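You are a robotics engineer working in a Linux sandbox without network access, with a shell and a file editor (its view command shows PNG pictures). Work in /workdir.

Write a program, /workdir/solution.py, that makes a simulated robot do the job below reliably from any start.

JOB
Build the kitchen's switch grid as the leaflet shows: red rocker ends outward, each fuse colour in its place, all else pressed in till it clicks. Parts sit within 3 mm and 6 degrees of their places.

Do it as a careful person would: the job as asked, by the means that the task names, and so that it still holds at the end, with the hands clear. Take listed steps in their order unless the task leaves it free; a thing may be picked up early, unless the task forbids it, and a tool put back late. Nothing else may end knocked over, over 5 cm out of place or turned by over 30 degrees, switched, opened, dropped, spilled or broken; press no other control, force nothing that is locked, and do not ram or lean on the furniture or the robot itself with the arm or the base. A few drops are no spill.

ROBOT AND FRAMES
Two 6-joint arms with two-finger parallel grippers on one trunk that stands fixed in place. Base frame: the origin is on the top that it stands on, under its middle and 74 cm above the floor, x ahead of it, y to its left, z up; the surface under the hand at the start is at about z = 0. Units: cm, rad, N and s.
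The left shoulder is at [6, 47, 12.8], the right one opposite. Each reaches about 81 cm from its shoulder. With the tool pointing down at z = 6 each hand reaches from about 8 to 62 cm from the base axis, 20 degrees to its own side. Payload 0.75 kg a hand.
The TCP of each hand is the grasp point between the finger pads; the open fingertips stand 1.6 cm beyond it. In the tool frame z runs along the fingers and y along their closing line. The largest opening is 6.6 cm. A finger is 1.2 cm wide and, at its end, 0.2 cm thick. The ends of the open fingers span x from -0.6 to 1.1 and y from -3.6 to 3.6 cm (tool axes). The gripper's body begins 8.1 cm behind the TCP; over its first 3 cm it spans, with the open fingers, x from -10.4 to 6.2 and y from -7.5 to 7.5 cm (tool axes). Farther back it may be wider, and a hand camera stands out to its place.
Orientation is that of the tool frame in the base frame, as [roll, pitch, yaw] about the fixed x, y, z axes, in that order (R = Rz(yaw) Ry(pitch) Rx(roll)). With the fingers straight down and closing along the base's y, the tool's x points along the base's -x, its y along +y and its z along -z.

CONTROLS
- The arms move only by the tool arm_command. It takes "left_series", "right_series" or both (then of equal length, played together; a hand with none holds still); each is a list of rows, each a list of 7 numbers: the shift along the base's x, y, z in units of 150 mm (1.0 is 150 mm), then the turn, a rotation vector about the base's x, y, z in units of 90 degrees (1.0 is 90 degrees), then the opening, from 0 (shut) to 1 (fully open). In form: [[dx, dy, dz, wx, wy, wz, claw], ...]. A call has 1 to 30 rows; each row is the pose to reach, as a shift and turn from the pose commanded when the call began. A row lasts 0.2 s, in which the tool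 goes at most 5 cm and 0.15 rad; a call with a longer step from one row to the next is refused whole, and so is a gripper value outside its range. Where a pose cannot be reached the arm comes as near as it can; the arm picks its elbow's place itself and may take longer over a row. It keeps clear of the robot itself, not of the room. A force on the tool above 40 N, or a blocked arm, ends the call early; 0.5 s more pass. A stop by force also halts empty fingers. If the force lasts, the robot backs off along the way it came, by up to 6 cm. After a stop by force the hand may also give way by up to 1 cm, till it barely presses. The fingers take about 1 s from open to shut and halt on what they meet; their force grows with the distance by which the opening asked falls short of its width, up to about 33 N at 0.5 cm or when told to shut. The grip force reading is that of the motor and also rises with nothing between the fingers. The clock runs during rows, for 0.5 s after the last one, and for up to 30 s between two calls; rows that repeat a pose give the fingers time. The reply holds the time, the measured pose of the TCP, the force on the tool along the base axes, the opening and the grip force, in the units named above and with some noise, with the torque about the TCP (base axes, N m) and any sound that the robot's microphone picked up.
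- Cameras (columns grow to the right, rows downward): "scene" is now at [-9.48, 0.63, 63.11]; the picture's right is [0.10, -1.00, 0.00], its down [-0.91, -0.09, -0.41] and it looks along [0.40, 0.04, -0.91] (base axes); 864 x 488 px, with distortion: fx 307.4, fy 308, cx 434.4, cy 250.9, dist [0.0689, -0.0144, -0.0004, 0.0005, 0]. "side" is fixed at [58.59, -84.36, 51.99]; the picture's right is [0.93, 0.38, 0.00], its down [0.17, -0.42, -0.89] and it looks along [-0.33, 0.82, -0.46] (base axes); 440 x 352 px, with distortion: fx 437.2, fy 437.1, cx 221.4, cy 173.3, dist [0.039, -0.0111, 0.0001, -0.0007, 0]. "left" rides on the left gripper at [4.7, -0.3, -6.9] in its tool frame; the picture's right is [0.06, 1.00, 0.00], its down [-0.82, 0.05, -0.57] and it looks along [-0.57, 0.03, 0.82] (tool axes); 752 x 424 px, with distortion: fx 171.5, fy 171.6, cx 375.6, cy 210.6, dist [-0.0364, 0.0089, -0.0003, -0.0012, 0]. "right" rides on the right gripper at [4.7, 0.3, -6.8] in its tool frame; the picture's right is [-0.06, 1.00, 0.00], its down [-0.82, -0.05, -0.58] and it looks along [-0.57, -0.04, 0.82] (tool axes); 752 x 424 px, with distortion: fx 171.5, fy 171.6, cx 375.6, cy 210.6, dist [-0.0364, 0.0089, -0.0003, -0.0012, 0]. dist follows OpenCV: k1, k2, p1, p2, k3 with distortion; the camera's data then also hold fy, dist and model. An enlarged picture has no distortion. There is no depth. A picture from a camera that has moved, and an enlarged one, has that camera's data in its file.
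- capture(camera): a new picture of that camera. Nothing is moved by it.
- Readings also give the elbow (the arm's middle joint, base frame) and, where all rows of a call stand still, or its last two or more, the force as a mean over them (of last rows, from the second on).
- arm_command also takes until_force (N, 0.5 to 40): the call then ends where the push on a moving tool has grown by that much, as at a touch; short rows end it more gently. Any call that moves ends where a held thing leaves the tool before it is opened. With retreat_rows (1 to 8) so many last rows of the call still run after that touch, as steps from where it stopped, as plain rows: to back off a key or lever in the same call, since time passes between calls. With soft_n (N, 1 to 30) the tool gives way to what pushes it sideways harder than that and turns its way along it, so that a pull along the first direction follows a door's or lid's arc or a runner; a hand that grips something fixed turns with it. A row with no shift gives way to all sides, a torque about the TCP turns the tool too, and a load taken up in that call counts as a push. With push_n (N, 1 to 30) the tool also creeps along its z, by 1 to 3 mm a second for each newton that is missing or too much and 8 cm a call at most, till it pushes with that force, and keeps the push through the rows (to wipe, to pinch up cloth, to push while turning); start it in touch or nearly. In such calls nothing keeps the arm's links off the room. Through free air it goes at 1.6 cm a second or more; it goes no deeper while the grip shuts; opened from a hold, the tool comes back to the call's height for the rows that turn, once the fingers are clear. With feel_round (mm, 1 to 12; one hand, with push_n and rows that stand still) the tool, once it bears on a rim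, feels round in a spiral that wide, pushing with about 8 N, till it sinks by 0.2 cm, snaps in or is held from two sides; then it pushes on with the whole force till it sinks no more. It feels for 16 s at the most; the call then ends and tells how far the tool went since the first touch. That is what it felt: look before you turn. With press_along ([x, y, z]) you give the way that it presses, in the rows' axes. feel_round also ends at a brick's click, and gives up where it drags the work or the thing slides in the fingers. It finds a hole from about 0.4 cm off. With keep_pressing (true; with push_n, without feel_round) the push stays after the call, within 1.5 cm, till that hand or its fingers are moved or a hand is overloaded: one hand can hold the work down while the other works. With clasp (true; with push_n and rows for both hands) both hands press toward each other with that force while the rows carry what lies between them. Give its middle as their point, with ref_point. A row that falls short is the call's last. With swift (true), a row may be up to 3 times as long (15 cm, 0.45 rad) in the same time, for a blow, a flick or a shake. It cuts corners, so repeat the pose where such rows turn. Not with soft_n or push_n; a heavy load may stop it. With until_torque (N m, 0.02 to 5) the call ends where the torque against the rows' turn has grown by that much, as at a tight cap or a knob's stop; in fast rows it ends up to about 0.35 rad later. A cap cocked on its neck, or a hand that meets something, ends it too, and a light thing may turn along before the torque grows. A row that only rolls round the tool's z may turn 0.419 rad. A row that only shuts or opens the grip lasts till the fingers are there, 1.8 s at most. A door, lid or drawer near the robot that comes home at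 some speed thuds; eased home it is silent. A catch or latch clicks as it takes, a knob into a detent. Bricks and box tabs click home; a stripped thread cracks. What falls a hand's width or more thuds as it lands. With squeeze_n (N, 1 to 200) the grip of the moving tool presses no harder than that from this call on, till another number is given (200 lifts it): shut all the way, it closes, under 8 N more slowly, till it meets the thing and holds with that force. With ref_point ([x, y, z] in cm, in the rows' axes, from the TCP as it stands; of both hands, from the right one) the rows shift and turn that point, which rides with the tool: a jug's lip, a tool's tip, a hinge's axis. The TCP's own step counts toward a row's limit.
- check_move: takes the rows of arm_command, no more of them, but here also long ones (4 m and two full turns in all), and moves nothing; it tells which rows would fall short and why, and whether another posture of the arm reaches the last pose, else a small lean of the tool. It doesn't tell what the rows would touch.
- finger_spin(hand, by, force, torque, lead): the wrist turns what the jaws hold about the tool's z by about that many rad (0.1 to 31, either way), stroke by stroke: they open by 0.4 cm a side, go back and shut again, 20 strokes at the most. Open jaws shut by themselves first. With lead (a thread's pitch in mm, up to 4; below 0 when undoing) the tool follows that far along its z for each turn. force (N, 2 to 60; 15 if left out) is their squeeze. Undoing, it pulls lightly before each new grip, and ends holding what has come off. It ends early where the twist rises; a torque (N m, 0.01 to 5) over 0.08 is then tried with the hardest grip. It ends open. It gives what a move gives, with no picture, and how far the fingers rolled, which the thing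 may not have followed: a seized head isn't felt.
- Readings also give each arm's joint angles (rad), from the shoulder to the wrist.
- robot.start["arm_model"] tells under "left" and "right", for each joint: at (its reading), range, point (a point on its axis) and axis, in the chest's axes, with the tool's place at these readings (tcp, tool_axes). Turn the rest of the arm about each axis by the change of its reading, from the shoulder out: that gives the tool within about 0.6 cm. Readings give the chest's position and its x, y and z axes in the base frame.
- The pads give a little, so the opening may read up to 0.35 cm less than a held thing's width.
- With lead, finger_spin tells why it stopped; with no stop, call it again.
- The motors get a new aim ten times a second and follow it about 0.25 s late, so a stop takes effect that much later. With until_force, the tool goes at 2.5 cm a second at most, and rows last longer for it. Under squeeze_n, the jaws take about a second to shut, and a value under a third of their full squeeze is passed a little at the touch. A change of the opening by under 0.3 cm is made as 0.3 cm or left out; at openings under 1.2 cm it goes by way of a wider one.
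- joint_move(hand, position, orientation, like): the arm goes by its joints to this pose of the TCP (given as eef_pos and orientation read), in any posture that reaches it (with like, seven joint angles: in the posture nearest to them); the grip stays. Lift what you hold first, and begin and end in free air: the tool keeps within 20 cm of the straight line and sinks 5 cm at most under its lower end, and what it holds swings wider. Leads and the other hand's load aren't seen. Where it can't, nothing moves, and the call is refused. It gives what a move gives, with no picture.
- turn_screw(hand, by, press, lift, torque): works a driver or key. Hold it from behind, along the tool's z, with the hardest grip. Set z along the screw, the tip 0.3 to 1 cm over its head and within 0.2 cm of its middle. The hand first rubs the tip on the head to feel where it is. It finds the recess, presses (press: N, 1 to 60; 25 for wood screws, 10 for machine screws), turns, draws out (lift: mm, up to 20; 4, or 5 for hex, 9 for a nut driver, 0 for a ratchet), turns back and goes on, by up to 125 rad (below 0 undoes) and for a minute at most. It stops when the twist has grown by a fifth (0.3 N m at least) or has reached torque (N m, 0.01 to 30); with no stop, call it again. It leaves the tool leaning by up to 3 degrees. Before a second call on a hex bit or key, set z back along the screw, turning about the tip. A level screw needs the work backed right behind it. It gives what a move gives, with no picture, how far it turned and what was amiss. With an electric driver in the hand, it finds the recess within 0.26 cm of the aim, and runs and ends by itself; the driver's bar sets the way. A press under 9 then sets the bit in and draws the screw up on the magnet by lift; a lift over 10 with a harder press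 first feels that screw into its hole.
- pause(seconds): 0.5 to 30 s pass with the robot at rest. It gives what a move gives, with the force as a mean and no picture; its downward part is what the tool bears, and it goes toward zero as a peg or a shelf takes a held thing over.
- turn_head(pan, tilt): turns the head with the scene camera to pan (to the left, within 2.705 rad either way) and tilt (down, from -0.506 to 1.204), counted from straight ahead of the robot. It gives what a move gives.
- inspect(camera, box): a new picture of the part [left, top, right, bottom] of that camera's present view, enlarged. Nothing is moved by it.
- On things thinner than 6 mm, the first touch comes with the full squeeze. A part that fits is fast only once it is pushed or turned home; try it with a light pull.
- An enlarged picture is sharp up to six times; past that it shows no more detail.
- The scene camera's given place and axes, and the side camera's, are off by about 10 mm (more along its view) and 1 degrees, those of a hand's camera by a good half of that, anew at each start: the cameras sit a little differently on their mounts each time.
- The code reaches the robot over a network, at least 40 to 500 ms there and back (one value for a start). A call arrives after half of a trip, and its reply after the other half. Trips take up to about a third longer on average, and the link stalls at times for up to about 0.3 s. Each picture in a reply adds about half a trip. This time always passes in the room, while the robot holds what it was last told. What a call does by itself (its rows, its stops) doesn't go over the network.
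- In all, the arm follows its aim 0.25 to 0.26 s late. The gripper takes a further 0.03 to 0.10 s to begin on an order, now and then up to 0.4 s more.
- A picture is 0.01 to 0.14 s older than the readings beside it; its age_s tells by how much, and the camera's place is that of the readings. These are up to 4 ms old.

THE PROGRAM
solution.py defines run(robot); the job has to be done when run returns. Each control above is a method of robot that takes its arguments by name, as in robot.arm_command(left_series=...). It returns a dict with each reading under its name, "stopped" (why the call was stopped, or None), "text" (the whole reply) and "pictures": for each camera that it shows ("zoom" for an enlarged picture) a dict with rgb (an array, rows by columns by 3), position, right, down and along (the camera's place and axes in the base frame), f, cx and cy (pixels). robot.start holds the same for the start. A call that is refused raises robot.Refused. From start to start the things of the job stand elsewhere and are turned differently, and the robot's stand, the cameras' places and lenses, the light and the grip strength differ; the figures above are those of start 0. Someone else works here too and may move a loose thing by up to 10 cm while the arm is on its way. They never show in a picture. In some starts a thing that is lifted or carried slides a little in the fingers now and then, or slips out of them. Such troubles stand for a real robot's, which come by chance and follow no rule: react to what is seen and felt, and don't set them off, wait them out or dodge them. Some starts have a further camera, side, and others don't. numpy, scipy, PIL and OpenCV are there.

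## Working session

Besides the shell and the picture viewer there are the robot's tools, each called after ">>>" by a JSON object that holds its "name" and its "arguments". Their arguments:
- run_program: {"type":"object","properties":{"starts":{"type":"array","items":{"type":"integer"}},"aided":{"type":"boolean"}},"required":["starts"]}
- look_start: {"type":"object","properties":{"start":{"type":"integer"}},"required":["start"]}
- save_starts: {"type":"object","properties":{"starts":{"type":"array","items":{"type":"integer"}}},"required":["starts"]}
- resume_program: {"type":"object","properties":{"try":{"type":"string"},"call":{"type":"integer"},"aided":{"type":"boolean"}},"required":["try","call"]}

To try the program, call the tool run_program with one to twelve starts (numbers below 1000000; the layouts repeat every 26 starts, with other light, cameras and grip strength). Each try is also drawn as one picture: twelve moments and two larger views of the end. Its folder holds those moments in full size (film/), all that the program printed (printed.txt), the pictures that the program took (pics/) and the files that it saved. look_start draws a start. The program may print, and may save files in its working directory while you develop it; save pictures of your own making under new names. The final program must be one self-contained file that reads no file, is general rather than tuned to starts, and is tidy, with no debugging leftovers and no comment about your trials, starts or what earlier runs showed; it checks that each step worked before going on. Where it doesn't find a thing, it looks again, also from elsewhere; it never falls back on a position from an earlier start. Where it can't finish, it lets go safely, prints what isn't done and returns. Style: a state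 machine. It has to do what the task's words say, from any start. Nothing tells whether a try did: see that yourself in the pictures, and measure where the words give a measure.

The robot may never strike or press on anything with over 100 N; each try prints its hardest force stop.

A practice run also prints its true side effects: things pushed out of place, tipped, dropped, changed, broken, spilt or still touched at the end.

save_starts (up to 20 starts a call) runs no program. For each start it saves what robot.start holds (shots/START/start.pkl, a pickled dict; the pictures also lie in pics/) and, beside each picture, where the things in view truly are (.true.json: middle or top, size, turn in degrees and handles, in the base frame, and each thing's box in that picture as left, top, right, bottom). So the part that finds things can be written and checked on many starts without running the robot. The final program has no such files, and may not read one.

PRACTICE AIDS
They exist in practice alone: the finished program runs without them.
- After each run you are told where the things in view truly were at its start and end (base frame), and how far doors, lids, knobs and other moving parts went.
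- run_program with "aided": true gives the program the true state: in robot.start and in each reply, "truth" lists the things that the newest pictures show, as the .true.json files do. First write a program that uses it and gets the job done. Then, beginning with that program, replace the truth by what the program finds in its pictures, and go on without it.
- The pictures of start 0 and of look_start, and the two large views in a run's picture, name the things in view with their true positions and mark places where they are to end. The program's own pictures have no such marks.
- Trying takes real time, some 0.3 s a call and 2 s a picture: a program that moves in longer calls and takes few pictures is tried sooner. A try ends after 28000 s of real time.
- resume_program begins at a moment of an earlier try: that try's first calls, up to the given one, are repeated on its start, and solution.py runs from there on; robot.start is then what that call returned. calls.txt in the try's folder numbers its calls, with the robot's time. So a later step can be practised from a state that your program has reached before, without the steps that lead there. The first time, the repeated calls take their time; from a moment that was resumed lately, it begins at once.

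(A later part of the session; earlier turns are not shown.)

>>> {"name": "run_program", "arguments": {"starts": [28,29,30,31,32,33,34,36,38,39,40,41], "aided": true}}

```text
start 28: the program ran to its end; ended at 18 s after 14 calls; force stops 0; side effects: none; picture: runs/012_start28/film.png
truly, at the start (base frame, cm): switch housing middle [26.0, -1.0, 3.4], turned 63.0 degrees; fuse carrier middle [23.3, -16.1, 3.0], turned 37.0 degrees; fuse carrier middle [15.6, -26.4, 0.6], turned 26.0 degrees; fuse carrier middle [21.1, -37.8, 3.0], turned -53.0 degrees; fuse carrier middle [26.1, -33.7, 3.0], turned -160.0 degrees; cable grommet middle [37.7, 35.5, 2.0], turned -151.0 degrees; cable grommet middle [28.8, 27.3, 2.0], turned 106.0 degrees; grid frame middle [40.5, 24.5, 2.5], turned -90.0 degrees; switch module middle [21.6, 15.2, 2.4], turned 58.0 degrees; fuse holder middle [35.3, -40.2, 2.0], turned -99.0 degrees; switch module middle [41.6, 11.3, 1.6], turned -94.0 degrees; fuse holder middle [29.4, -24.8, 3.0], turned -90.0 degrees; switch module middle [19.9, 34.7, 2.0], turned 173.0 degrees; fuse holder middle [34.4, -16.5, 2.4], turned 90.0 degrees; switch module middle [28.0, 37.5, 2.0], turned 100.0 degrees; fuse holder middle [28.7, -42.0, 1.8], turned -107.0 degrees
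truly, at the end (base frame, cm): switch housing middle [26.0, -1.0, 3.4], turned 63.0 degrees; fuse carrier middle [23.3, -16.1, 3.0], turned 37.0 degrees; fuse carrier middle [15.6, -26.4, 0.6], turned 26.0 degrees; fuse carrier middle [21.1, -37.8, 3.0], turned -53.0 degrees; fuse carrier middle [26.1, -33.7, 3.0], turned -160.0 degrees; cable grommet middle [37.7, 35.5, 2.0], turned -151.0 degrees; cable grommet middle [28.8, 27.3, 2.0], turned 106.0 degrees; grid frame middle [40.5, 24.5, 2.5], turned -90.0 degrees; switch module middle [21.6, 15.2, 2.4], turned 58.0 degrees; fuse holder middle [35.3, -40.2, 2.0], turned -99.0 degrees; switch module middle [41.6, 11.3, 1.6], turned -94.0 degrees; fuse holder middle [29.4, -24.8, 3.0], turned -90.0 degrees; switch module middle [19.9, 34.7, 2.0], turned 173.0 degrees; fuse holder middle [34.4, -16.5, 2.4], turned 90.0 degrees; switch module middle [28.0, 37.5, 2.0], turned 100.0 degrees; fuse holder middle [28.7, -42.0, 1.8], turned -107.0 degrees
22.7 15.8  2.4] tilt  87 q1.36 sup0.63
  switch     [42.7 12.   1.7] tilt 119 q1.35 sup0.64
  holder     [ 35.7 -15.9   2.4] tilt  80 q1.36 sup0.62
  switch     [29.  38.1  2. ] tilt  96 q1.25 sup0.54
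  holder     [ 36.8 -39.6   2. ] tilt  84 q1.34 sup0.62
  holder     [ 30.2 -41.4   1.8] tilt   0 q1.23 sup0.52
  holder     [ 30.8 -24.1   3.3] tilt  10 q1.06 sup0.35
  red fuse   [ 17.  -25.9   0.8] tilt  83 q1.10 sup0.46
  grommet    [38.7 36.2  2. ] tilt   0 q1.33 sup0.65
  grommet    [29.9 27.9  2. ] tilt   0 q1.25 sup0.60
  brown fuse [ 22.5 -37.3   3. ] tilt   1 q0.82 sup0.45
  brown fuse [ 24.5 -15.5   3. ] tilt   0 q0.70 sup0.45
  black fuse [ 27.6 -33.3   3.1] tilt  15 q0.60 sup0.33

start 29: the program ran to its end; ended at 22 s after 14 calls; force stops 0; side effects: none; picture: runs/012_start29/film.png
truly, at the start (base frame, cm): switch housing middle [32.9, -1.5, 3.4], turned 179.0 degrees; fuse carrier middle [24.0, -16.6, 3.0], turned 69.0 degrees; fuse carrier middle [15.0, -25.8, 1.8], turned -50.0 degrees; fuse carrier middle [25.5, -22.1, 3.0], turned -150.0 degrees; fuse carrier middle [38.2, -13.8, 0.6], turned -126.0 degrees; cable grommet middle [37.4, 35.6, 2.0], turned -155.0 degrees; cable grommet middle [30.9, 36.2, 2.0], turned -153.0 degrees; grid frame middle [36.3, 25.0, 2.5], turned -90.0 degrees; switch module middle [17.3, 35.6, 2.4], turned 90.0 degrees; fuse holder middle [15.5, -15.1, 1.8], turned 117.0 degrees; switch module middle [30.5, 10.7, 2.0], turned -86.0 degrees; fuse holder middle [31.5, -16.1, 2.4], turned 176.0 degrees; switch module middle [19.7, 29.4, 2.4], turned 114.0 degrees; fuse holder middle [24.4, -30.2, 3.0], turned -90.0 degrees; switch module middle [22.7, 14.8, 2.4], turned -73.0 degrees; fuse holder middle [28.5, -40.8, 1.9], turned -102.0 degrees
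truly, at the end (base frame, cm): switch housing middle [32.9, -1.5, 3.4], turned 179.0 degrees; fuse carrier middle [24.0, -16.6, 3.0], turned 69.0 degrees; fuse carrier middle [15.0, -25.8, 1.8], turned -50.0 degrees; fuse carrier middle [25.5, -22.1, 3.0], turned -150.0 degrees; fuse carrier middle [38.2, -13.8, 0.6], turned -126.0 degrees; cable grommet middle [37.4, 35.6, 2.0], turned -155.0 degrees; cable grommet middle [30.9, 36.2, 2.0], turned -153.0 degrees; grid frame middle [36.3, 25.0, 2.5], turned -90.0 degrees; switch module middle [17.3, 35.6, 2.4], turned 90.0 degrees; fuse holder middle [15.5, -15.1, 1.8], turned 117.0 degrees; switch module middle [30.5, 10.7, 2.0], turned -86.0 degrees; fuse holder middle [31.5, -16.1, 2.4], turned 176.0 degrees; switch module middle [19.7, 29.4, 2.4], turned 114.0 degrees; fuse holder middle [24.4, -30.2, 3.0], turned -90.0 degrees; switch module middle [22.7, 14.8, 2.4], turned -73.0 degrees; fuse holder middle [28.5, -40.8, 1.9], turned -102.0 degrees
9.6 0.6
plate [ 35.33 -28.19   2.7 ] -89.6 0.39
  switch     [21.4 14.1  2.5] tilt  86 q1.50 sup0.75
  switch     [15.9 34.9  2.4] tilt  86 q1.41 sup0.68
  holder     [ 30.5 -16.8   2.5] tilt  87 q1.47 sup0.72
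  holder     [ 14.4 -15.8   1.9] tilt  53 q1.50 sup0.73
  holder     [ 27.6 -41.6   1.9] tilt  95 q1.45 sup0.72
  switch     [18.3 28.7  2.4] tilt  86 q1.19 sup0.47
  holder     [ 23.4 -31.    3. ] tilt   0 q1.35 sup0.64
  switch     [29.2 10.1  2. ] tilt   0 q1.33 sup0.58
  grommet    [29.5 35.6  2. ] tilt   0 q1.34 sup0.68
  grommet    [36. 35.  2.] tilt   0 q1.34 sup0.67
  red fuse   [ 13.9 -26.6   1.8] tilt   0 q1.13 sup0.46
  brown fuse [ 22.9 -17.3   3. ] tilt   0 q1.18 sup0.72

start 30: the program ran to its end; ended at 17 s after 14 calls; force stops 0; side effects: none; picture: runs/012_start30/film.png
truly, at the start (base frame, cm): switch housing middle [31.3, 3.3, 3.4], turned -87.0 degrees; fuse carrier middle [16.4, -11.3, 3.0], turned -141.0 degrees; fuse carrier middle [24.6, -39.3, 0.6], turned 132.0 degrees; fuse carrier middle [12.0, -28.4, 0.6], turned 56.0 degrees; fuse carrier middle [33.3, -32.4, 3.0], turned -151.0 degrees; cable grommet middle [15.0, 21.0, 1.3], turned 94.0 degrees; cable grommet middle [20.6, 32.9, 2.0], turned -22.0 degrees; grid frame middle [35.8, 30.5, 2.5], turned -93.0 degrees; switch module middle [19.4, 39.2, 2.4], turned 159.0 degrees; fuse holder middle [33.0, -9.6, 1.9], turned 80.0 degrees; switch module middle [33.3, 41.8, 2.4], turned -149.0 degrees; fuse holder middle [15.6, -35.6, 1.8], turned -151.0 degrees; switch module middle [29.8, 17.7, 1.9], turned -82.0 degrees; fuse holder middle [23.4, -27.2, 2.4], turned 35.0 degrees; switch module middle [27.2, 41.9, 2.4], turned -167.0 degrees; fuse holder middle [23.1, -12.4, 2.4], turned 172.0 degrees
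truly, at the end (base frame, cm): switch housing middle [31.3, 3.3, 3.4], turned -87.0 degrees; fuse carrier middle [16.4, -11.3, 3.0], turned -141.0 degrees; fuse carrier middle [24.6, -39.3, 0.6], turned 132.0 degrees; fuse carrier middle [12.0, -28.4, 0.6], turned 56.0 degrees; fuse carrier middle [33.3, -32.4, 3.0], turned -151.0 degrees; cable grommet middle [15.0, 21.0, 1.3], turned 94.0 degrees; cable grommet middle [20.6, 32.9, 2.0], turned -22.0 degrees; grid frame middle [35.8, 30.5, 2.5], turned -93.0 degrees; switch module middle [19.4, 39.2, 2.4], turned 159.0 degrees; fuse holder middle [33.0, -9.6, 1.9], turned 80.0 degrees; switch module middle [33.3, 41.8, 2.4], turned -149.0 degrees; fuse holder middle [15.6, -35.6, 1.8], turned -151.0 degrees; switch module middle [29.8, 17.7, 1.9], turned -82.0 degrees; fuse holder middle [23.4, -27.2, 2.4], turned 35.0 degrees; switch module middle [27.2, 41.9, 2.4], turned -167.0 degrees; fuse holder middle [23.1, -12.4, 2.4], turned 172.0 degrees
33.7 -8.5  2. ] tilt  85 q1.39 sup0.68
  holder     [ 23.8 -11.2   2.5] tilt  87 q1.47 sup0.73
  holder     [ 16.3 -34.5   1.8] tilt  54 q1.40 sup0.66
  switch     [33.9 43.   2.5] tilt  88 q1.36 sup0.69
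  holder     [ 24.1 -26.1   2.4] tilt  87 q1.28 sup0.59
  grommet    [21.2 34.1  2. ] tilt   0 q1.40 sup0.72
  red fuse   [ 25.2 -38.1   0.7] tilt  89 q1.29 sup0.55
  grommet    [15.8 22.2  1.3] tilt  74 q1.36 sup0.59
  brown fuse [ 12.7 -27.2   0.8] tilt  91 q0.81 sup0.43
  black fuse [ 34.  -31.2   3. ] tilt   0 q1.04 sup0.61
  black fuse [ 20.4 -48.2   1.7] tilt  55 q1.13 sup0.44
  black fuse [46.6 -9.5  1.2] tilt  80 q0.89 sup0.23
  brown fuse [ 17.1 -10.1   3. ] tilt   0 q0.68 sup0.42

start 31: the program ran to its end; ended at 16 s after 14 calls; force stops 0; side effects: none; picture: runs/012_start31/film.png
truly, at the start (base frame, cm): switch housing middle [28.8, 4.1, 3.4], turned -92.0 degrees; fuse carrier middle [23.1, -25.5, 3.0], turned -169.0 degrees; fuse carrier middle [14.9, -18.3, 1.8], turned 27.0 degrees; fuse carrier middle [29.5, -33.4, 3.0], turned 2.0 degrees; fuse carrier middle [11.2, -21.9, 0.6], turned -6.0 degrees; cable grommet middle [17.5, 19.1, 2.0], turned 44.0 degrees; cable grommet middle [16.8, 24.2, 2.0], turned 52.0 degrees; grid frame middle [34.6, 28.8, 2.5], turned -89.0 degrees; switch module middle [20.3, 30.4, 2.4], turned 94.0 degrees; fuse holder middle [24.4, -14.4, 3.0], turned -90.0 degrees; switch module middle [33.7, 41.6, 2.0], turned 82.0 degrees; fuse holder middle [14.1, -29.0, 1.7], turned -177.0 degrees; switch module middle [34.8, 18.1, 2.4], turned 63.0 degrees; fuse holder middle [33.6, -9.2, 1.8], turned 106.0 degrees; switch module middle [23.5, 20.4, 3.2], turned -89.0 degrees; fuse holder middle [22.8, -31.2, 2.4], turned 156.0 degrees
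truly, at the end (base frame, cm): switch housing middle [28.8, 4.1, 3.4], turned -92.0 degrees; fuse carrier middle [23.1, -25.5, 3.0], turned -169.0 degrees; fuse carrier middle [14.9, -18.3, 1.8], turned 27.0 degrees; fuse carrier middle [29.5, -33.4, 3.0], turned 2.0 degrees; fuse carrier middle [11.2, -21.9, 0.6], turned -6.0 degrees; cable grommet middle [17.5, 19.1, 2.0], turned 44.0 degrees; cable grommet middle [16.8, 24.2, 2.0], turned 52.0 degrees; grid frame middle [34.6, 28.8, 2.5], turned -89.0 degrees; switch module middle [20.3, 30.4, 2.4], turned 94.0 degrees; fuse holder middle [24.4, -14.4, 3.0], turned -90.0 degrees; switch module middle [33.7, 41.6, 2.0], turned 82.0 degrees; fuse holder middle [14.1, -29.0, 1.7], turned -177.0 degrees; switch module middle [34.8, 18.1, 2.4], turned 63.0 degrees; fuse holder middle [33.6, -9.2, 1.8], turned 106.0 degrees; switch module middle [23.5, 20.4, 3.2], turned -89.0 degrees; fuse holder middle [22.8, -31.2, 2.4], turned 156.0 degrees
     [32.8 17.5  2.5] tilt  87 q1.34 sup0.61
  holder     [31.5 -9.9  1.8] tilt  54 q1.45 sup0.67
  switch     [18.3 29.8  2.5] tilt  87 q1.22 sup0.56
  switch     [31.8 41.   2. ] tilt  85 q1.34 sup0.64
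  holder     [ 11.8 -29.6   1.7] tilt 109 q1.40 sup0.68
  holder     [ 20.5 -31.8   2.4] tilt  87 q1.27 sup0.63
  holder     [ 22.2 -15.    3. ] tilt   0 q1.45 sup0.70
  holder     [21.5 19.7  3.6] tilt  22 q0.97 sup0.33
  grommet    [14.9 23.6  2. ] tilt   0 q1.35 sup0.64
  grommet    [15.5 18.5  2. ] tilt   0 q1.35 sup0.64
  black fuse [ 18.5 -49.8   1.6] tilt  51 q1.15 sup0.29
  red fuse   [ 12.7 -18.9   1.8] tilt   0 q1.14 sup0.49
  brown fuse [ 27.2 -34.    3. ] tilt   0 q0.81 sup0.53

start 32: the program ran to its end; ended at 15 s after 14 calls; force stops 0; side effects: none; picture: runs/012_start32/film.png
truly, at the start (base frame, cm): switch housing middle [35.5, -1.8, 3.4], turned 108.0 degrees; fuse carrier middle [23.2, -40.0, 1.8], turned -46.0 degrees; fuse carrier middle [35.0, -16.3, 3.0], turned -73.0 degrees; fuse carrier middle [41.4, -38.5, 3.0], turned -143.0 degrees; fuse carrier middle [41.4, -16.6, 3.0], turned 33.0 degrees; cable grommet middle [32.3, 35.0, 2.0], turned -94.0 degrees; cable grommet middle [40.8, 35.4, 2.0], turned 178.0 degrees; grid frame middle [40.5, 24.5, 2.5], turned -90.0 degrees; switch module middle [29.7, 28.3, 2.4], turned -41.0 degrees; fuse holder middle [29.4, -19.4, 3.0], turned -90.0 degrees; switch module middle [20.5, 37.0, 1.9], turned 86.0 degrees; fuse holder middle [29.4, -24.8, 3.0], turned -90.0 degrees; switch module middle [22.7, 14.9, 2.4], turned 123.0 degrees; fuse holder middle [29.4, -30.2, 3.0], turned -90.0 degrees; switch module middle [35.7, 11.6, 1.8], turned -90.0 degrees; fuse holder middle [19.1, -24.1, 1.8], turned -148.0 degrees
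truly, at the end (base frame, cm): switch housing middle [35.5, -1.8, 3.4], turned 108.0 degrees; fuse carrier middle [23.2, -40.0, 1.8], turned -46.0 degrees; fuse carrier middle [35.0, -16.3, 3.0], turned -73.0 degrees; fuse carrier middle [41.4, -38.5, 3.0], turned -143.0 degrees; fuse carrier middle [41.4, -16.6, 3.0], turned 33.0 degrees; cable grommet middle [32.3, 35.0, 2.0], turned -94.0 degrees; cable grommet middle [40.8, 35.4, 2.0], turned 178.0 degrees; grid frame middle [40.5, 24.5, 2.5], turned -90.0 degrees; switch module middle [29.7, 28.3, 2.4], turned -41.0 degrees; fuse holder middle [29.4, -19.4, 3.0], turned -90.0 degrees; switch module middle [20.5, 37.0, 1.9], turned 86.0 degrees; fuse holder middle [29.4, -24.8, 3.0], turned -90.0 degrees; switch module middle [22.7, 14.9, 2.4], turned 123.0 degrees; fuse holder middle [29.4, -30.2, 3.0], turned -90.0 degrees; switch module middle [35.7, 11.6, 1.8], turned -90.0 degrees; fuse holder middle [19.1, -24.1, 1.8], turned -148.0 degrees
23.1 16.2  2.5] tilt  86 q1.49 sup0.73
  switch     [30.2 29.4  2.5] tilt  87 q1.38 sup0.61
  holder     [ 19.  -22.8   1.9] tilt  54 q1.44 sup0.73
  switch     [21.1 38.4  2. ] tilt  51 q1.32 sup0.57
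  holder     [ 29.4 -18.2   3. ] tilt   0 q1.37 sup0.63
  holder     [ 29.3 -29.    3. ] tilt   0 q1.28 sup0.62
  holder     [ 29.3 -23.6   3. ] tilt   0 q1.29 sup0.61
  grommet    [33.  36.2  1.9] tilt   0 q1.39 sup0.73
  grommet    [41.4 36.4  2. ] tilt   0 q1.31 sup0.66
  red fuse   [ 35.  -15.2   3. ] tilt   0 q1.25 sup0.56
  black fuse [ 29.7 -52.    1.3] tilt  75 q1.01 sup0.26
  brown fuse [ 40.8 -37.    2.9] tilt 115 q1.06 sup0.39
  brown fuse [ 22.9 -38.7   1.8] tilt   1 q0.69 sup0.41

start 33: the program ran to its end; ended at 19 s after 14 calls; force stops 0; side effects: none; picture: runs/012_start33/film.png
truly, at the start (base frame, cm): switch housing middle [32.9, -1.8, 3.4], turned -91.0 degrees; fuse carrier middle [29.1, -26.4, 3.0], turned -7.0 degrees; fuse carrier middle [27.0, -17.4, 3.0], turned 14.0 degrees; fuse carrier middle [21.1, -34.9, 3.0], turned -38.0 degrees; fuse carrier middle [14.9, -28.5, 0.9], turned -111.0 degrees; cable grommet middle [39.2, 9.0, 0.8], turned 81.0 degrees; cable grommet middle [19.9, 19.0, 1.0], turned 7.0 degrees; grid frame middle [40.5, 24.5, 2.5], turned -90.0 degrees; switch module middle [27.4, 29.8, 2.4], turned -37.0 degrees; fuse holder middle [29.4, -22.1, 2.4], turned 105.0 degrees; switch module middle [34.0, 10.7, 1.2], turned 102.0 degrees; fuse holder middle [36.3, -38.8, 2.4], turned 118.0 degrees; switch module middle [36.3, 37.7, 1.9], turned 65.0 degrees; fuse holder middle [29.0, -32.5, 2.4], turned 138.0 degrees; switch module middle [25.4, 19.7, 2.4], turned 88.0 degrees; fuse holder middle [36.0, -14.5, 2.0], turned 79.0 degrees
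truly, at the end (base frame, cm): switch housing middle [32.9, -1.8, 3.4], turned -91.0 degrees; fuse carrier middle [29.1, -26.4, 3.0], turned -7.0 degrees; fuse carrier middle [27.0, -17.4, 3.0], turned 14.0 degrees; fuse carrier middle [21.1, -34.9, 3.0], turned -38.0 degrees; fuse carrier middle [14.9, -28.5, 0.9], turned -111.0 degrees; cable grommet middle [39.2, 9.0, 0.8], turned 81.0 degrees; cable grommet middle [19.9, 19.0, 1.0], turned 7.0 degrees; grid frame middle [40.5, 24.5, 2.5], turned -90.0 degrees; switch module middle [27.4, 29.8, 2.4], turned -37.0 degrees; fuse holder middle [29.4, -22.1, 2.4], turned 105.0 degrees; switch module middle [34.0, 10.7, 1.2], turned 102.0 degrees; fuse holder middle [36.3, -38.8, 2.4], turned 118.0 degrees; switch module middle [36.3, 37.7, 1.9], turned 65.0 degrees; fuse holder middle [29.0, -32.5, 2.4], turned 138.0 degrees; switch module middle [25.4, 19.7, 2.4], turned 88.0 degrees; fuse holder middle [36.0, -14.5, 2.0], turned 79.0 degrees
  [28.9 30.6  2.5] tilt  87 q1.38 sup0.63
  holder     [ 38.3 -13.6   2. ] tilt  94 q1.38 sup0.63
  holder     [ 39.1 -37.9   2.4] tilt  87 q1.42 sup0.68
  switch     [27.1 20.4  2.5] tilt  87 q1.24 sup0.49
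  holder     [ 31.7 -31.7   2.4] tilt  87 q1.28 sup0.61
  holder     [ 31.5 -21.1   3.2] tilt  73 q1.10 sup0.37
  holder     [37.4 38.3  2.5] tilt  58 q0.95 sup0.38
  holder     [52.9 17.8  2.6] tilt  69 q0.91 sup0.31
  grommet    [21.7 19.6  1. ] tilt  19 q1.35 sup0.61
  red fuse   [ 29.4 -16.6   3. ] tilt   1 q1.19 sup0.52
  grommet    [41.1 10.   0.8] tilt 179 q1.03 sup0.40
  black fuse [ 17.5 -27.9   1.1] tilt  81 q0.93 sup0.42
  brown fuse [ 23.7 -34.3   3. ] tilt   4 q0.70 sup0.30

start 34: the program ran to its end; ended at 16 s after 14 calls; force stops 0; side effects: none; picture: runs/012_start34/film.png
truly, at the start (base frame, cm): switch housing middle [29.7, 4.7, 3.4], turned -1.0 degrees; fuse carrier middle [22.5, -29.3, 3.0], turned 9.0 degrees; fuse carrier middle [16.1, -14.7, 3.0], turned -91.0 degrees; fuse carrier middle [31.9, -10.3, 1.8], turned 23.0 degrees; fuse carrier middle [20.0, -15.7, 3.0], turned 31.0 degrees; cable grommet middle [21.1, 36.8, 2.0], turned 79.0 degrees; cable grommet middle [22.2, 28.0, 2.0], turned -89.0 degrees; grid frame middle [35.5, 29.5, 2.5], turned -90.0 degrees; switch module middle [14.7, 28.0, 2.0], turned 170.0 degrees; fuse holder middle [20.8, -20.3, 2.4], turned -112.0 degrees; switch module middle [24.2, 32.2, 3.2], turned -90.0 degrees; fuse holder middle [31.7, -36.2, 1.7], turned -91.0 degrees; switch module middle [18.4, 20.6, 2.4], turned 31.0 degrees; fuse holder middle [21.6, -25.5, 3.0], turned -91.0 degrees; switch module middle [32.6, 42.6, 1.9], turned 72.0 degrees; fuse holder middle [23.7, -33.7, 2.4], turned -91.0 degrees
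truly, at the end (base frame, cm): switch housing middle [29.7, 4.7, 3.4], turned -1.0 degrees; fuse carrier middle [22.5, -29.3, 3.0], turned 9.0 degrees; fuse carrier middle [16.1, -14.7, 3.0], turned -91.0 degrees; fuse carrier middle [31.9, -10.3, 1.8], turned 23.0 degrees; fuse carrier middle [20.0, -15.7, 3.0], turned 31.0 degrees; cable grommet middle [21.1, 36.8, 2.0], turned 79.0 degrees; cable grommet middle [22.2, 28.0, 2.0], turned -89.0 degrees; grid frame middle [35.5, 29.5, 2.5], turned -90.0 degrees; switch module middle [14.7, 28.0, 2.0], turned 170.0 degrees; fuse holder middle [20.8, -20.3, 2.4], turned -112.0 degrees; switch module middle [24.2, 32.2, 3.2], turned -90.0 degrees; fuse holder middle [31.7, -36.2, 1.7], turned -91.0 degrees; switch module middle [18.4, 20.6, 2.4], turned 31.0 degrees; fuse holder middle [21.6, -25.5, 3.0], turned -91.0 degrees; switch module middle [32.6, 42.6, 1.9], turned 72.0 degrees; fuse holder middle [23.7, -33.7, 2.4], turned -91.0 degrees
.4 -37.9   1.8] tilt 111 q1.43 sup0.66
  holder     [ 23.3 -35.3   2.5] tilt  83 q1.29 sup0.63
  holder     [ 21.3 -27.2   3. ] tilt   1 q1.43 sup0.67
  holder     [ 20.5 -21.9   2.5] tilt  86 q1.25 sup0.58
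  switch     [24.5 30.5  3.2] tilt   2 q1.27 sup0.50
  holder     [33.  40.7  2.3] tilt  53 q0.99 sup0.47
  grommet    [22.5 26.4  2. ] tilt   0 q1.40 sup0.72
  grommet    [21.5 35.2  2. ] tilt   0 q1.41 sup0.75
  black fuse [ 45.7 -12.3   1.5] tilt  69 q1.00 sup0.28
  red fuse   [ 15.9 -16.3   3.1] tilt   5 q1.09 sup0.40
  brown fuse [ 22.2 -31.    3. ] tilt   0 q0.80 sup0.45
  brown fuse [ 31.8 -12.1   1.8] tilt   1 q0.61 sup0.41
  black fuse [ 20.2 -17.8   3.2] tilt  25 q0.77 sup0.31

start 36: the program ran to its end; ended at 14 s after 14 calls; force stops 0; side effects: none; picture: runs/012_start36/film.png
truly, at the start (base frame, cm): switch housing middle [25.0, 7.5, 3.4], turned -82.0 degrees; fuse carrier middle [16.9, -11.6, 0.6], turned -96.0 degrees; fuse carrier middle [30.1, -30.6, 0.9], turned 67.0 degrees; fuse carrier middle [33.1, -27.9, 3.0], turned -114.0 degrees; fuse carrier middle [38.2, -7.7, 3.0], turned -172.0 degrees; cable grommet middle [31.7, 46.9, 1.2], turned -177.0 degrees; cable grommet middle [34.9, 23.3, 2.0], turned 176.0 degrees; grid frame middle [40.5, 34.5, 2.5], turned -90.0 degrees; switch module middle [26.1, 42.9, 2.4], turned -149.0 degrees; fuse holder middle [29.0, -9.1, 3.0], turned -94.0 degrees; switch module middle [36.2, 45.3, 2.4], turned 20.0 degrees; fuse holder middle [28.7, -14.5, 3.0], turned -94.0 degrees; switch module middle [24.0, 24.8, 2.4], turned -11.0 degrees; fuse holder middle [28.3, -19.9, 3.0], turned -94.0 degrees; switch module middle [21.6, 32.4, 2.4], turned 143.0 degrees; fuse holder middle [37.7, -28.9, 2.4], turned 1.0 degrees
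truly, at the end (base frame, cm): switch housing middle [25.0, 7.5, 3.4], turned -82.0 degrees; fuse carrier middle [16.9, -11.6, 0.6], turned -96.0 degrees; fuse carrier middle [30.1, -30.6, 0.9], turned 67.0 degrees; fuse carrier middle [33.1, -27.9, 3.0], turned -114.0 degrees; fuse carrier middle [38.2, -7.7, 3.0], turned -172.0 degrees; cable grommet middle [31.7, 46.9, 1.2], turned -177.0 degrees; cable grommet middle [34.9, 23.3, 2.0], turned 176.0 degrees; grid frame middle [40.5, 34.5, 2.5], turned -90.0 degrees; switch module middle [26.1, 42.9, 2.4], turned -149.0 degrees; fuse holder middle [29.0, -9.1, 3.0], turned -94.0 degrees; switch module middle [36.2, 45.3, 2.4], turned 20.0 degrees; fuse holder middle [28.7, -14.5, 3.0], turned -94.0 degrees; switch module middle [24.0, 24.8, 2.4], turned -11.0 degrees; fuse holder middle [28.3, -19.9, 3.0], turned -94.0 degrees; switch module middle [21.6, 32.4, 2.4], turned 143.0 degrees; fuse holder middle [37.7, -28.9, 2.4], turned 1.0 degrees
     [24.9 24.3  2.5] tilt  87 q1.31 sup0.51
  switch     [36.9 44.9  2.5] tilt  88 q1.31 sup0.64
  switch     [26.8 42.3  2.5] tilt  88 q1.33 sup0.60
  holder     [ 39.1 -29.3   2.5] tilt  87 q1.22 sup0.60
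  holder     [ 29.7 -20.4   3. ] tilt   0 q1.42 sup0.65
  holder     [ 29.9 -15.    3. ] tilt   0 q1.37 sup0.59
  holder     [30.2 -9.6  3. ] tilt   0 q1.40 sup0.61
  grommet    [35.8 22.9  2. ] tilt   0 q1.43 sup0.76
  red fuse   [ 31.3 -31.    1. ] tilt  89 q1.28 sup0.53
  black fuse [51.8 -5.2  1.6] tilt  63 q1.05 sup0.27
  grommet    [32.4 46.4  1.2] tilt  65 q1.14 sup0.47
  brown fuse [ 18.  -12.1   1. ] tilt  96 q0.60 sup0.28
  brown fuse [ 34.3 -28.3   2.9] tilt  51 q0.79 sup0.32

start 38: the program ran to its end; ended at 20 s after 14 calls; force stops 0; side effects: none; picture: runs/012_start38/film.png
truly, at the start (base frame, cm): switch housing middle [25.7, -1.4, 3.4], turned 176.0 degrees; fuse carrier middle [31.4, -18.2, 3.0], turned -153.0 degrees; fuse carrier middle [38.0, -37.3, 3.0], turned 8.0 degrees; fuse carrier middle [15.6, -37.3, 0.6], turned -124.0 degrees; fuse carrier middle [27.3, -29.8, 3.0], turned 134.0 degrees; cable grommet middle [21.5, 28.3, 2.0], turned 86.0 degrees; cable grommet middle [19.9, 34.2, 1.0], turned 100.0 degrees; grid frame middle [40.5, 24.5, 2.5], turned -90.0 degrees; switch module middle [35.7, 13.6, 2.4], turned -9.0 degrees; fuse holder middle [41.0, -14.8, 2.0], turned 85.0 degrees; switch module middle [22.6, 15.6, 2.4], turned -136.0 degrees; fuse holder middle [29.4, -24.8, 3.0], turned -90.0 degrees; switch module middle [29.2, 21.8, 3.2], turned -90.0 degrees; fuse holder middle [28.7, -41.1, 1.2], turned 93.0 degrees; switch module middle [25.0, 33.8, 2.4], turned -20.0 degrees; fuse holder middle [29.4, -35.6, 3.0], turned -90.0 degrees
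truly, at the end (base frame, cm): switch housing middle [25.7, -1.4, 3.4], turned 176.0 degrees; fuse carrier middle [31.4, -18.2, 3.0], turned -153.0 degrees; fuse carrier middle [38.0, -37.3, 3.0], turned 8.0 degrees; fuse carrier middle [15.6, -37.3, 0.6], turned -124.0 degrees; fuse carrier middle [27.3, -29.8, 3.0], turned 134.0 degrees; cable grommet middle [21.5, 28.3, 2.0], turned 86.0 degrees; cable grommet middle [19.9, 34.2, 1.0], turned 100.0 degrees; grid frame middle [40.5, 24.5, 2.5], turned -90.0 degrees; switch module middle [35.7, 13.6, 2.4], turned -9.0 degrees; fuse holder middle [41.0, -14.8, 2.0], turned 85.0 degrees; switch module middle [22.6, 15.6, 2.4], turned -136.0 degrees; fuse holder middle [29.4, -24.8, 3.0], turned -90.0 degrees; switch module middle [29.2, 21.8, 3.2], turned -90.0 degrees; fuse holder middle [28.7, -41.1, 1.2], turned 93.0 degrees; switch module middle [25.0, 33.8, 2.4], turned -20.0 degrees; fuse holder middle [29.4, -35.6, 3.0], turned -90.0 degrees
25.2 34.8  2.4] tilt  87 q1.36 sup0.62
  holder     [ 41.3 -13.8   2. ] tilt  84 q1.44 sup0.72
  holder     [ 29.  -40.1   1.3] tilt  86 q1.20 sup0.66
  holder     [ 29.7 -34.6   3. ] tilt   0 q1.35 sup0.62
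  holder     [ 29.7 -23.8   3. ] tilt   0 q1.35 sup0.63
  holder     [51.8 20.4  2.4] tilt  44 q0.94 sup0.32
  holder     [29.3 22.7  3.7] tilt  24 q0.95 sup0.31
  grommet    [20.2 35.2  1. ] tilt  19 q1.38 sup0.66
  red fuse   [ 38.2 -36.2   3. ] tilt   0 q1.32 sup0.70
  grommet    [21.8 29.3  2. ] tilt   0 q1.30 sup0.64
  brown fuse [ 15.8 -36.3   0.8] tilt  79 q0.72 sup0.36
  black fuse [ 29.9 -52.1   1.6] tilt  63 q1.00 sup0.27
  black fuse [ 27.9 -29.    3.1] tilt  17 q0.99 sup0.52

start 39: the program ran to its end; ended at 14 s after 14 calls; force stops 0; side effects: none; picture: runs/012_start39/film.png
truly, at the start (base frame, cm): switch housing middle [24.3, 7.3, 3.4], turned -179.0 degrees; fuse carrier middle [42.0, -28.2, 3.0], turned 25.0 degrees; fuse carrier middle [20.2, -19.4, 1.8], turned 170.0 degrees; fuse carrier middle [34.0, -3.3, 0.6], turned 107.0 degrees; fuse carrier middle [44.0, -6.2, 3.0], turned 145.0 degrees; cable grommet middle [23.7, 24.8, 2.0], turned -36.0 degrees; cable grommet middle [28.7, 30.6, 2.0], turned 180.0 degrees; grid frame middle [40.5, 34.5, 2.5], turned -90.0 degrees; switch module middle [19.9, 33.5, 2.0], turned 172.0 degrees; fuse holder middle [19.3, -28.5, 1.9], turned 180.0 degrees; switch module middle [28.2, 47.4, 2.0], turned 80.0 degrees; fuse holder middle [29.4, -14.8, 3.0], turned -90.0 degrees; switch module middle [30.5, 21.7, 2.0], turned -82.0 degrees; fuse holder middle [32.7, -31.0, 1.8], turned -91.0 degrees; switch module middle [22.0, 42.8, 2.4], turned 139.0 degrees; fuse holder middle [27.7, -25.6, 2.4], turned -179.0 degrees
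truly, at the end (base frame, cm): switch housing middle [24.3, 7.3, 3.4], turned -179.0 degrees; fuse carrier middle [42.0, -28.2, 3.0], turned 25.0 degrees; fuse carrier middle [20.2, -19.4, 1.8], turned 170.0 degrees; fuse carrier middle [34.0, -3.3, 0.6], turned 107.0 degrees; fuse carrier middle [44.0, -6.2, 3.0], turned 145.0 degrees; cable grommet middle [23.7, 24.8, 2.0], turned -36.0 degrees; cable grommet middle [28.7, 30.6, 2.0], turned 180.0 degrees; grid frame middle [40.5, 34.5, 2.5], turned -90.0 degrees; switch module middle [19.9, 33.5, 2.0], turned 172.0 degrees; fuse holder middle [19.3, -28.5, 1.9], turned 180.0 degrees; switch module middle [28.2, 47.4, 2.0], turned 80.0 degrees; fuse holder middle [29.4, -14.8, 3.0], turned -90.0 degrees; switch module middle [30.5, 21.7, 2.0], turned -82.0 degrees; fuse holder middle [32.7, -31.0, 1.8], turned -91.0 degrees; switch module middle [22.0, 42.8, 2.4], turned 139.0 degrees; fuse holder middle [27.7, -25.6, 2.4], turned -179.0 degrees
     [29.6 24.3  2. ] tilt 102 q1.34 sup0.58
  switch     [20.8 45.3  2.5] tilt  87 q1.41 sup0.67
  switch     [18.8 35.9  2.1] tilt  84 q1.36 sup0.66
  holder     [ 32.3 -28.5   1.8] tilt  84 q1.55 sup0.81
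  holder     [ 18.8 -26.1   1.9] tilt  96 q1.47 sup0.76
  holder     [ 27.1 -23.1   2.4] tilt  87 q1.42 sup0.75
  switch     [27.  49.9  2. ] tilt  97 q1.25 sup0.55
  holder     [ 28.8 -12.3   3.1] tilt   1 q1.38 sup0.62
  grommet    [22.7 27.2  2. ] tilt   0 q1.35 sup0.70
  grommet    [27.7 33.1  2. ] tilt   0 q1.29 sup0.67
  red fuse   [ 19.6 -17.    1.8] tilt   0 q1.11 sup0.46
  brown fuse [33.3 -0.8  0.7] tilt  85 q0.76 sup0.46
  brown fuse [ 41.5 -25.6   3. ] tilt   0 q0.86 sup0.52

start 40: the program ran to its end; ended at 21 s after 14 calls; force stops 0; side effects: none; picture: runs/012_start40/film.png
truly, at the start (base frame, cm): switch housing middle [38.3, 6.4, 3.4], turned -89.0 degrees; fuse carrier middle [39.2, -28.7, 3.0], turned 101.0 degrees; fuse carrier middle [23.8, -9.4, 3.0], turned -90.0 degrees; fuse carrier middle [24.9, -35.1, 0.9], turned 25.0 degrees; fuse carrier middle [21.4, -14.7, 3.0], turned -157.0 degrees; cable grommet middle [21.5, 44.8, 2.0], turned -169.0 degrees; cable grommet middle [21.3, 28.2, 2.0], turned 49.0 degrees; grid frame middle [40.5, 34.5, 2.5], turned -90.0 degrees; switch module middle [34.6, 47.2, 2.0], turned 93.0 degrees; fuse holder middle [44.5, -6.7, 2.4], turned -101.0 degrees; switch module middle [36.8, 24.3, 2.4], turned -100.0 degrees; fuse holder middle [29.4, -14.8, 3.0], turned -90.0 degrees; switch module middle [23.2, 36.8, 2.4], turned -139.0 degrees; fuse holder middle [29.4, -20.2, 3.0], turned -90.0 degrees; switch module middle [29.2, 26.4, 3.2], turned -90.0 degrees; fuse holder middle [29.4, -25.6, 3.0], turned -90.0 degrees
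truly, at the end (base frame, cm): switch housing middle [38.3, 6.4, 3.4], turned -89.0 degrees; fuse carrier middle [39.2, -28.7, 3.0], turned 101.0 degrees; fuse carrier middle [23.8, -9.4, 3.0], turned -90.0 degrees; fuse carrier middle [24.9, -35.1, 0.9], turned 25.0 degrees; fuse carrier middle [21.4, -14.7, 3.0], turned -157.0 degrees; cable grommet middle [21.5, 44.8, 2.0], turned -169.0 degrees; cable grommet middle [21.3, 28.2, 2.0], turned 49.0 degrees; grid frame middle [40.5, 34.5, 2.5], turned -90.0 degrees; switch module middle [34.6, 47.2, 2.0], turned 93.0 degrees; fuse holder middle [44.5, -6.7, 2.4], turned -101.0 degrees; switch module middle [36.8, 24.3, 2.4], turned -100.0 degrees; fuse holder middle [29.4, -14.8, 3.0], turned -90.0 degrees; switch module middle [23.2, 36.8, 2.4], turned -139.0 degrees; fuse holder middle [29.4, -20.2, 3.0], turned -90.0 degrees; switch module middle [29.2, 26.4, 3.2], turned -90.0 degrees; fuse holder middle [29.4, -25.6, 3.0], turned -90.0 degrees
     [24.1 37.6  2.4] tilt  88 q1.40 sup0.63
  holder     [45.1 -5.9  2.4] tilt  86 q1.50 sup0.71
  holder     [ 30.  -19.3   3. ] tilt   0 q1.38 sup0.66
  holder     [ 29.9 -24.8   3. ] tilt   0 q1.36 sup0.64
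  switch     [35.9 48.1  1.9] tilt  86 q1.15 sup0.42
  switch     [30.1 27.1  3.5] tilt  10 q0.99 sup0.32
  grommet    [22.3 29.1  2. ] tilt   0 q1.34 sup0.64
  grommet    [22.6 45.8  2. ] tilt   0 q1.39 sup0.71
  holder     [ 29.6 -13.9   3.2] tilt   7 q0.82 sup0.25
  red fuse   [24.4 -8.5  3.1] tilt   3 q1.13 sup0.42
  brown fuse [ 39.6 -27.9   3. ] tilt   0 q0.78 sup0.50
  brown fuse [ 24.8 -33.6   1.9] tilt  21 q0.69 sup0.28
  grommet    [ 22.1 -14.    3.2] tilt  98 q0.62 sup0.28

start 41: the program ran to its end; ended at 19 s after 14 calls; force stops 0; side effects: none; picture: runs/012_start41/film.png
truly, at the start (base frame, cm): switch housing middle [29.2, 8.4, 3.4], turned -135.0 degrees; fuse carrier middle [37.6, -7.5, 3.0], turned 86.0 degrees; fuse carrier middle [21.2, -10.2, 3.0], turned -160.0 degrees; fuse carrier middle [39.9, -28.5, 3.0], turned -130.0 degrees; fuse carrier middle [41.2, -7.5, 3.0], turned -37.0 degrees; cable grommet middle [21.4, 24.8, 2.0], turned 163.0 degrees; cable grommet middle [24.1, 36.3, 2.0], turned 149.0 degrees; grid frame middle [40.5, 34.5, 2.5], turned -90.0 degrees; switch module middle [29.2, 42.6, 3.2], turned -90.0 degrees; fuse holder middle [29.4, -9.4, 3.0], turned -90.0 degrees; switch module middle [20.1, 42.6, 2.1], turned 173.0 degrees; fuse holder middle [29.7, -18.2, 2.4], turned 98.0 degrees; switch module middle [29.3, 27.9, 2.4], turned -44.0 degrees; fuse holder middle [19.0, -25.7, 1.7], turned 174.0 degrees; switch module middle [30.2, 36.7, 2.4], turned -174.0 degrees; fuse holder middle [27.4, -24.8, 2.4], turned -164.0 degrees
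truly, at the end (base frame, cm): switch housing middle [29.2, 8.4, 3.4], turned -135.0 degrees; fuse carrier middle [37.6, -7.5, 3.0], turned 86.0 degrees; fuse carrier middle [21.2, -10.2, 3.0], turned -160.0 degrees; fuse carrier middle [39.9, -28.5, 3.0], turned -130.0 degrees; fuse carrier middle [41.2, -7.5, 3.0], turned -37.0 degrees; cable grommet middle [21.4, 24.8, 2.0], turned 163.0 degrees; cable grommet middle [24.1, 36.3, 2.0], turned 149.0 degrees; grid frame middle [40.5, 34.5, 2.5], turned -90.0 degrees; switch module middle [29.2, 42.6, 3.2], turned -90.0 degrees; fuse holder middle [29.4, -9.4, 3.0], turned -90.0 degrees; switch module middle [20.1, 42.6, 2.1], turned 173.0 degrees; fuse holder middle [29.7, -18.2, 2.4], turned 98.0 degrees; switch module middle [29.3, 27.9, 2.4], turned -44.0 degrees; fuse holder middle [19.0, -25.7, 1.7], turned 174.0 degrees; switch module middle [30.2, 36.7, 2.4], turned -174.0 degrees; fuse holder middle [27.4, -24.8, 2.4], turned -164.0 degrees
switch     [17.9 44.2  2.2] tilt 102 q1.39 sup0.67
  switch     [27.5 29.7  2.4] tilt  87 q1.40 sup0.65
  holder     [ 29.1 -16.3   2.5] tilt  87 q1.33 sup0.65
  holder     [ 27.  -23.    2.5] tilt  87 q1.36 sup0.65
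  holder     [ 18.6 -24.1   1.7] tilt 110 q1.37 sup0.68
  holder     [28.6 -7.6  3. ] tilt   0 q1.23 sup0.46
  switch     [26.9 44.1  3.6] tilt  12 q0.97 sup0.28
  grommet    [22.1 38.   2. ] tilt   0 q1.38 sup0.70
  grommet    [19.7 26.4  2. ] tilt   0 q1.32 sup0.61
  red fuse   [20.4 -8.6  3. ] tilt   0 q1.08 sup0.45
  grommet    [41.5 -5.7  2.5] tilt  89 q0.73 sup0.30
  brown fuse [36.9 -5.5  2.7] tilt 106 q0.67 sup0.28
  brown fuse [ 40.5 -26.8   1.6] tilt  55 q0.82 sup0.44
```

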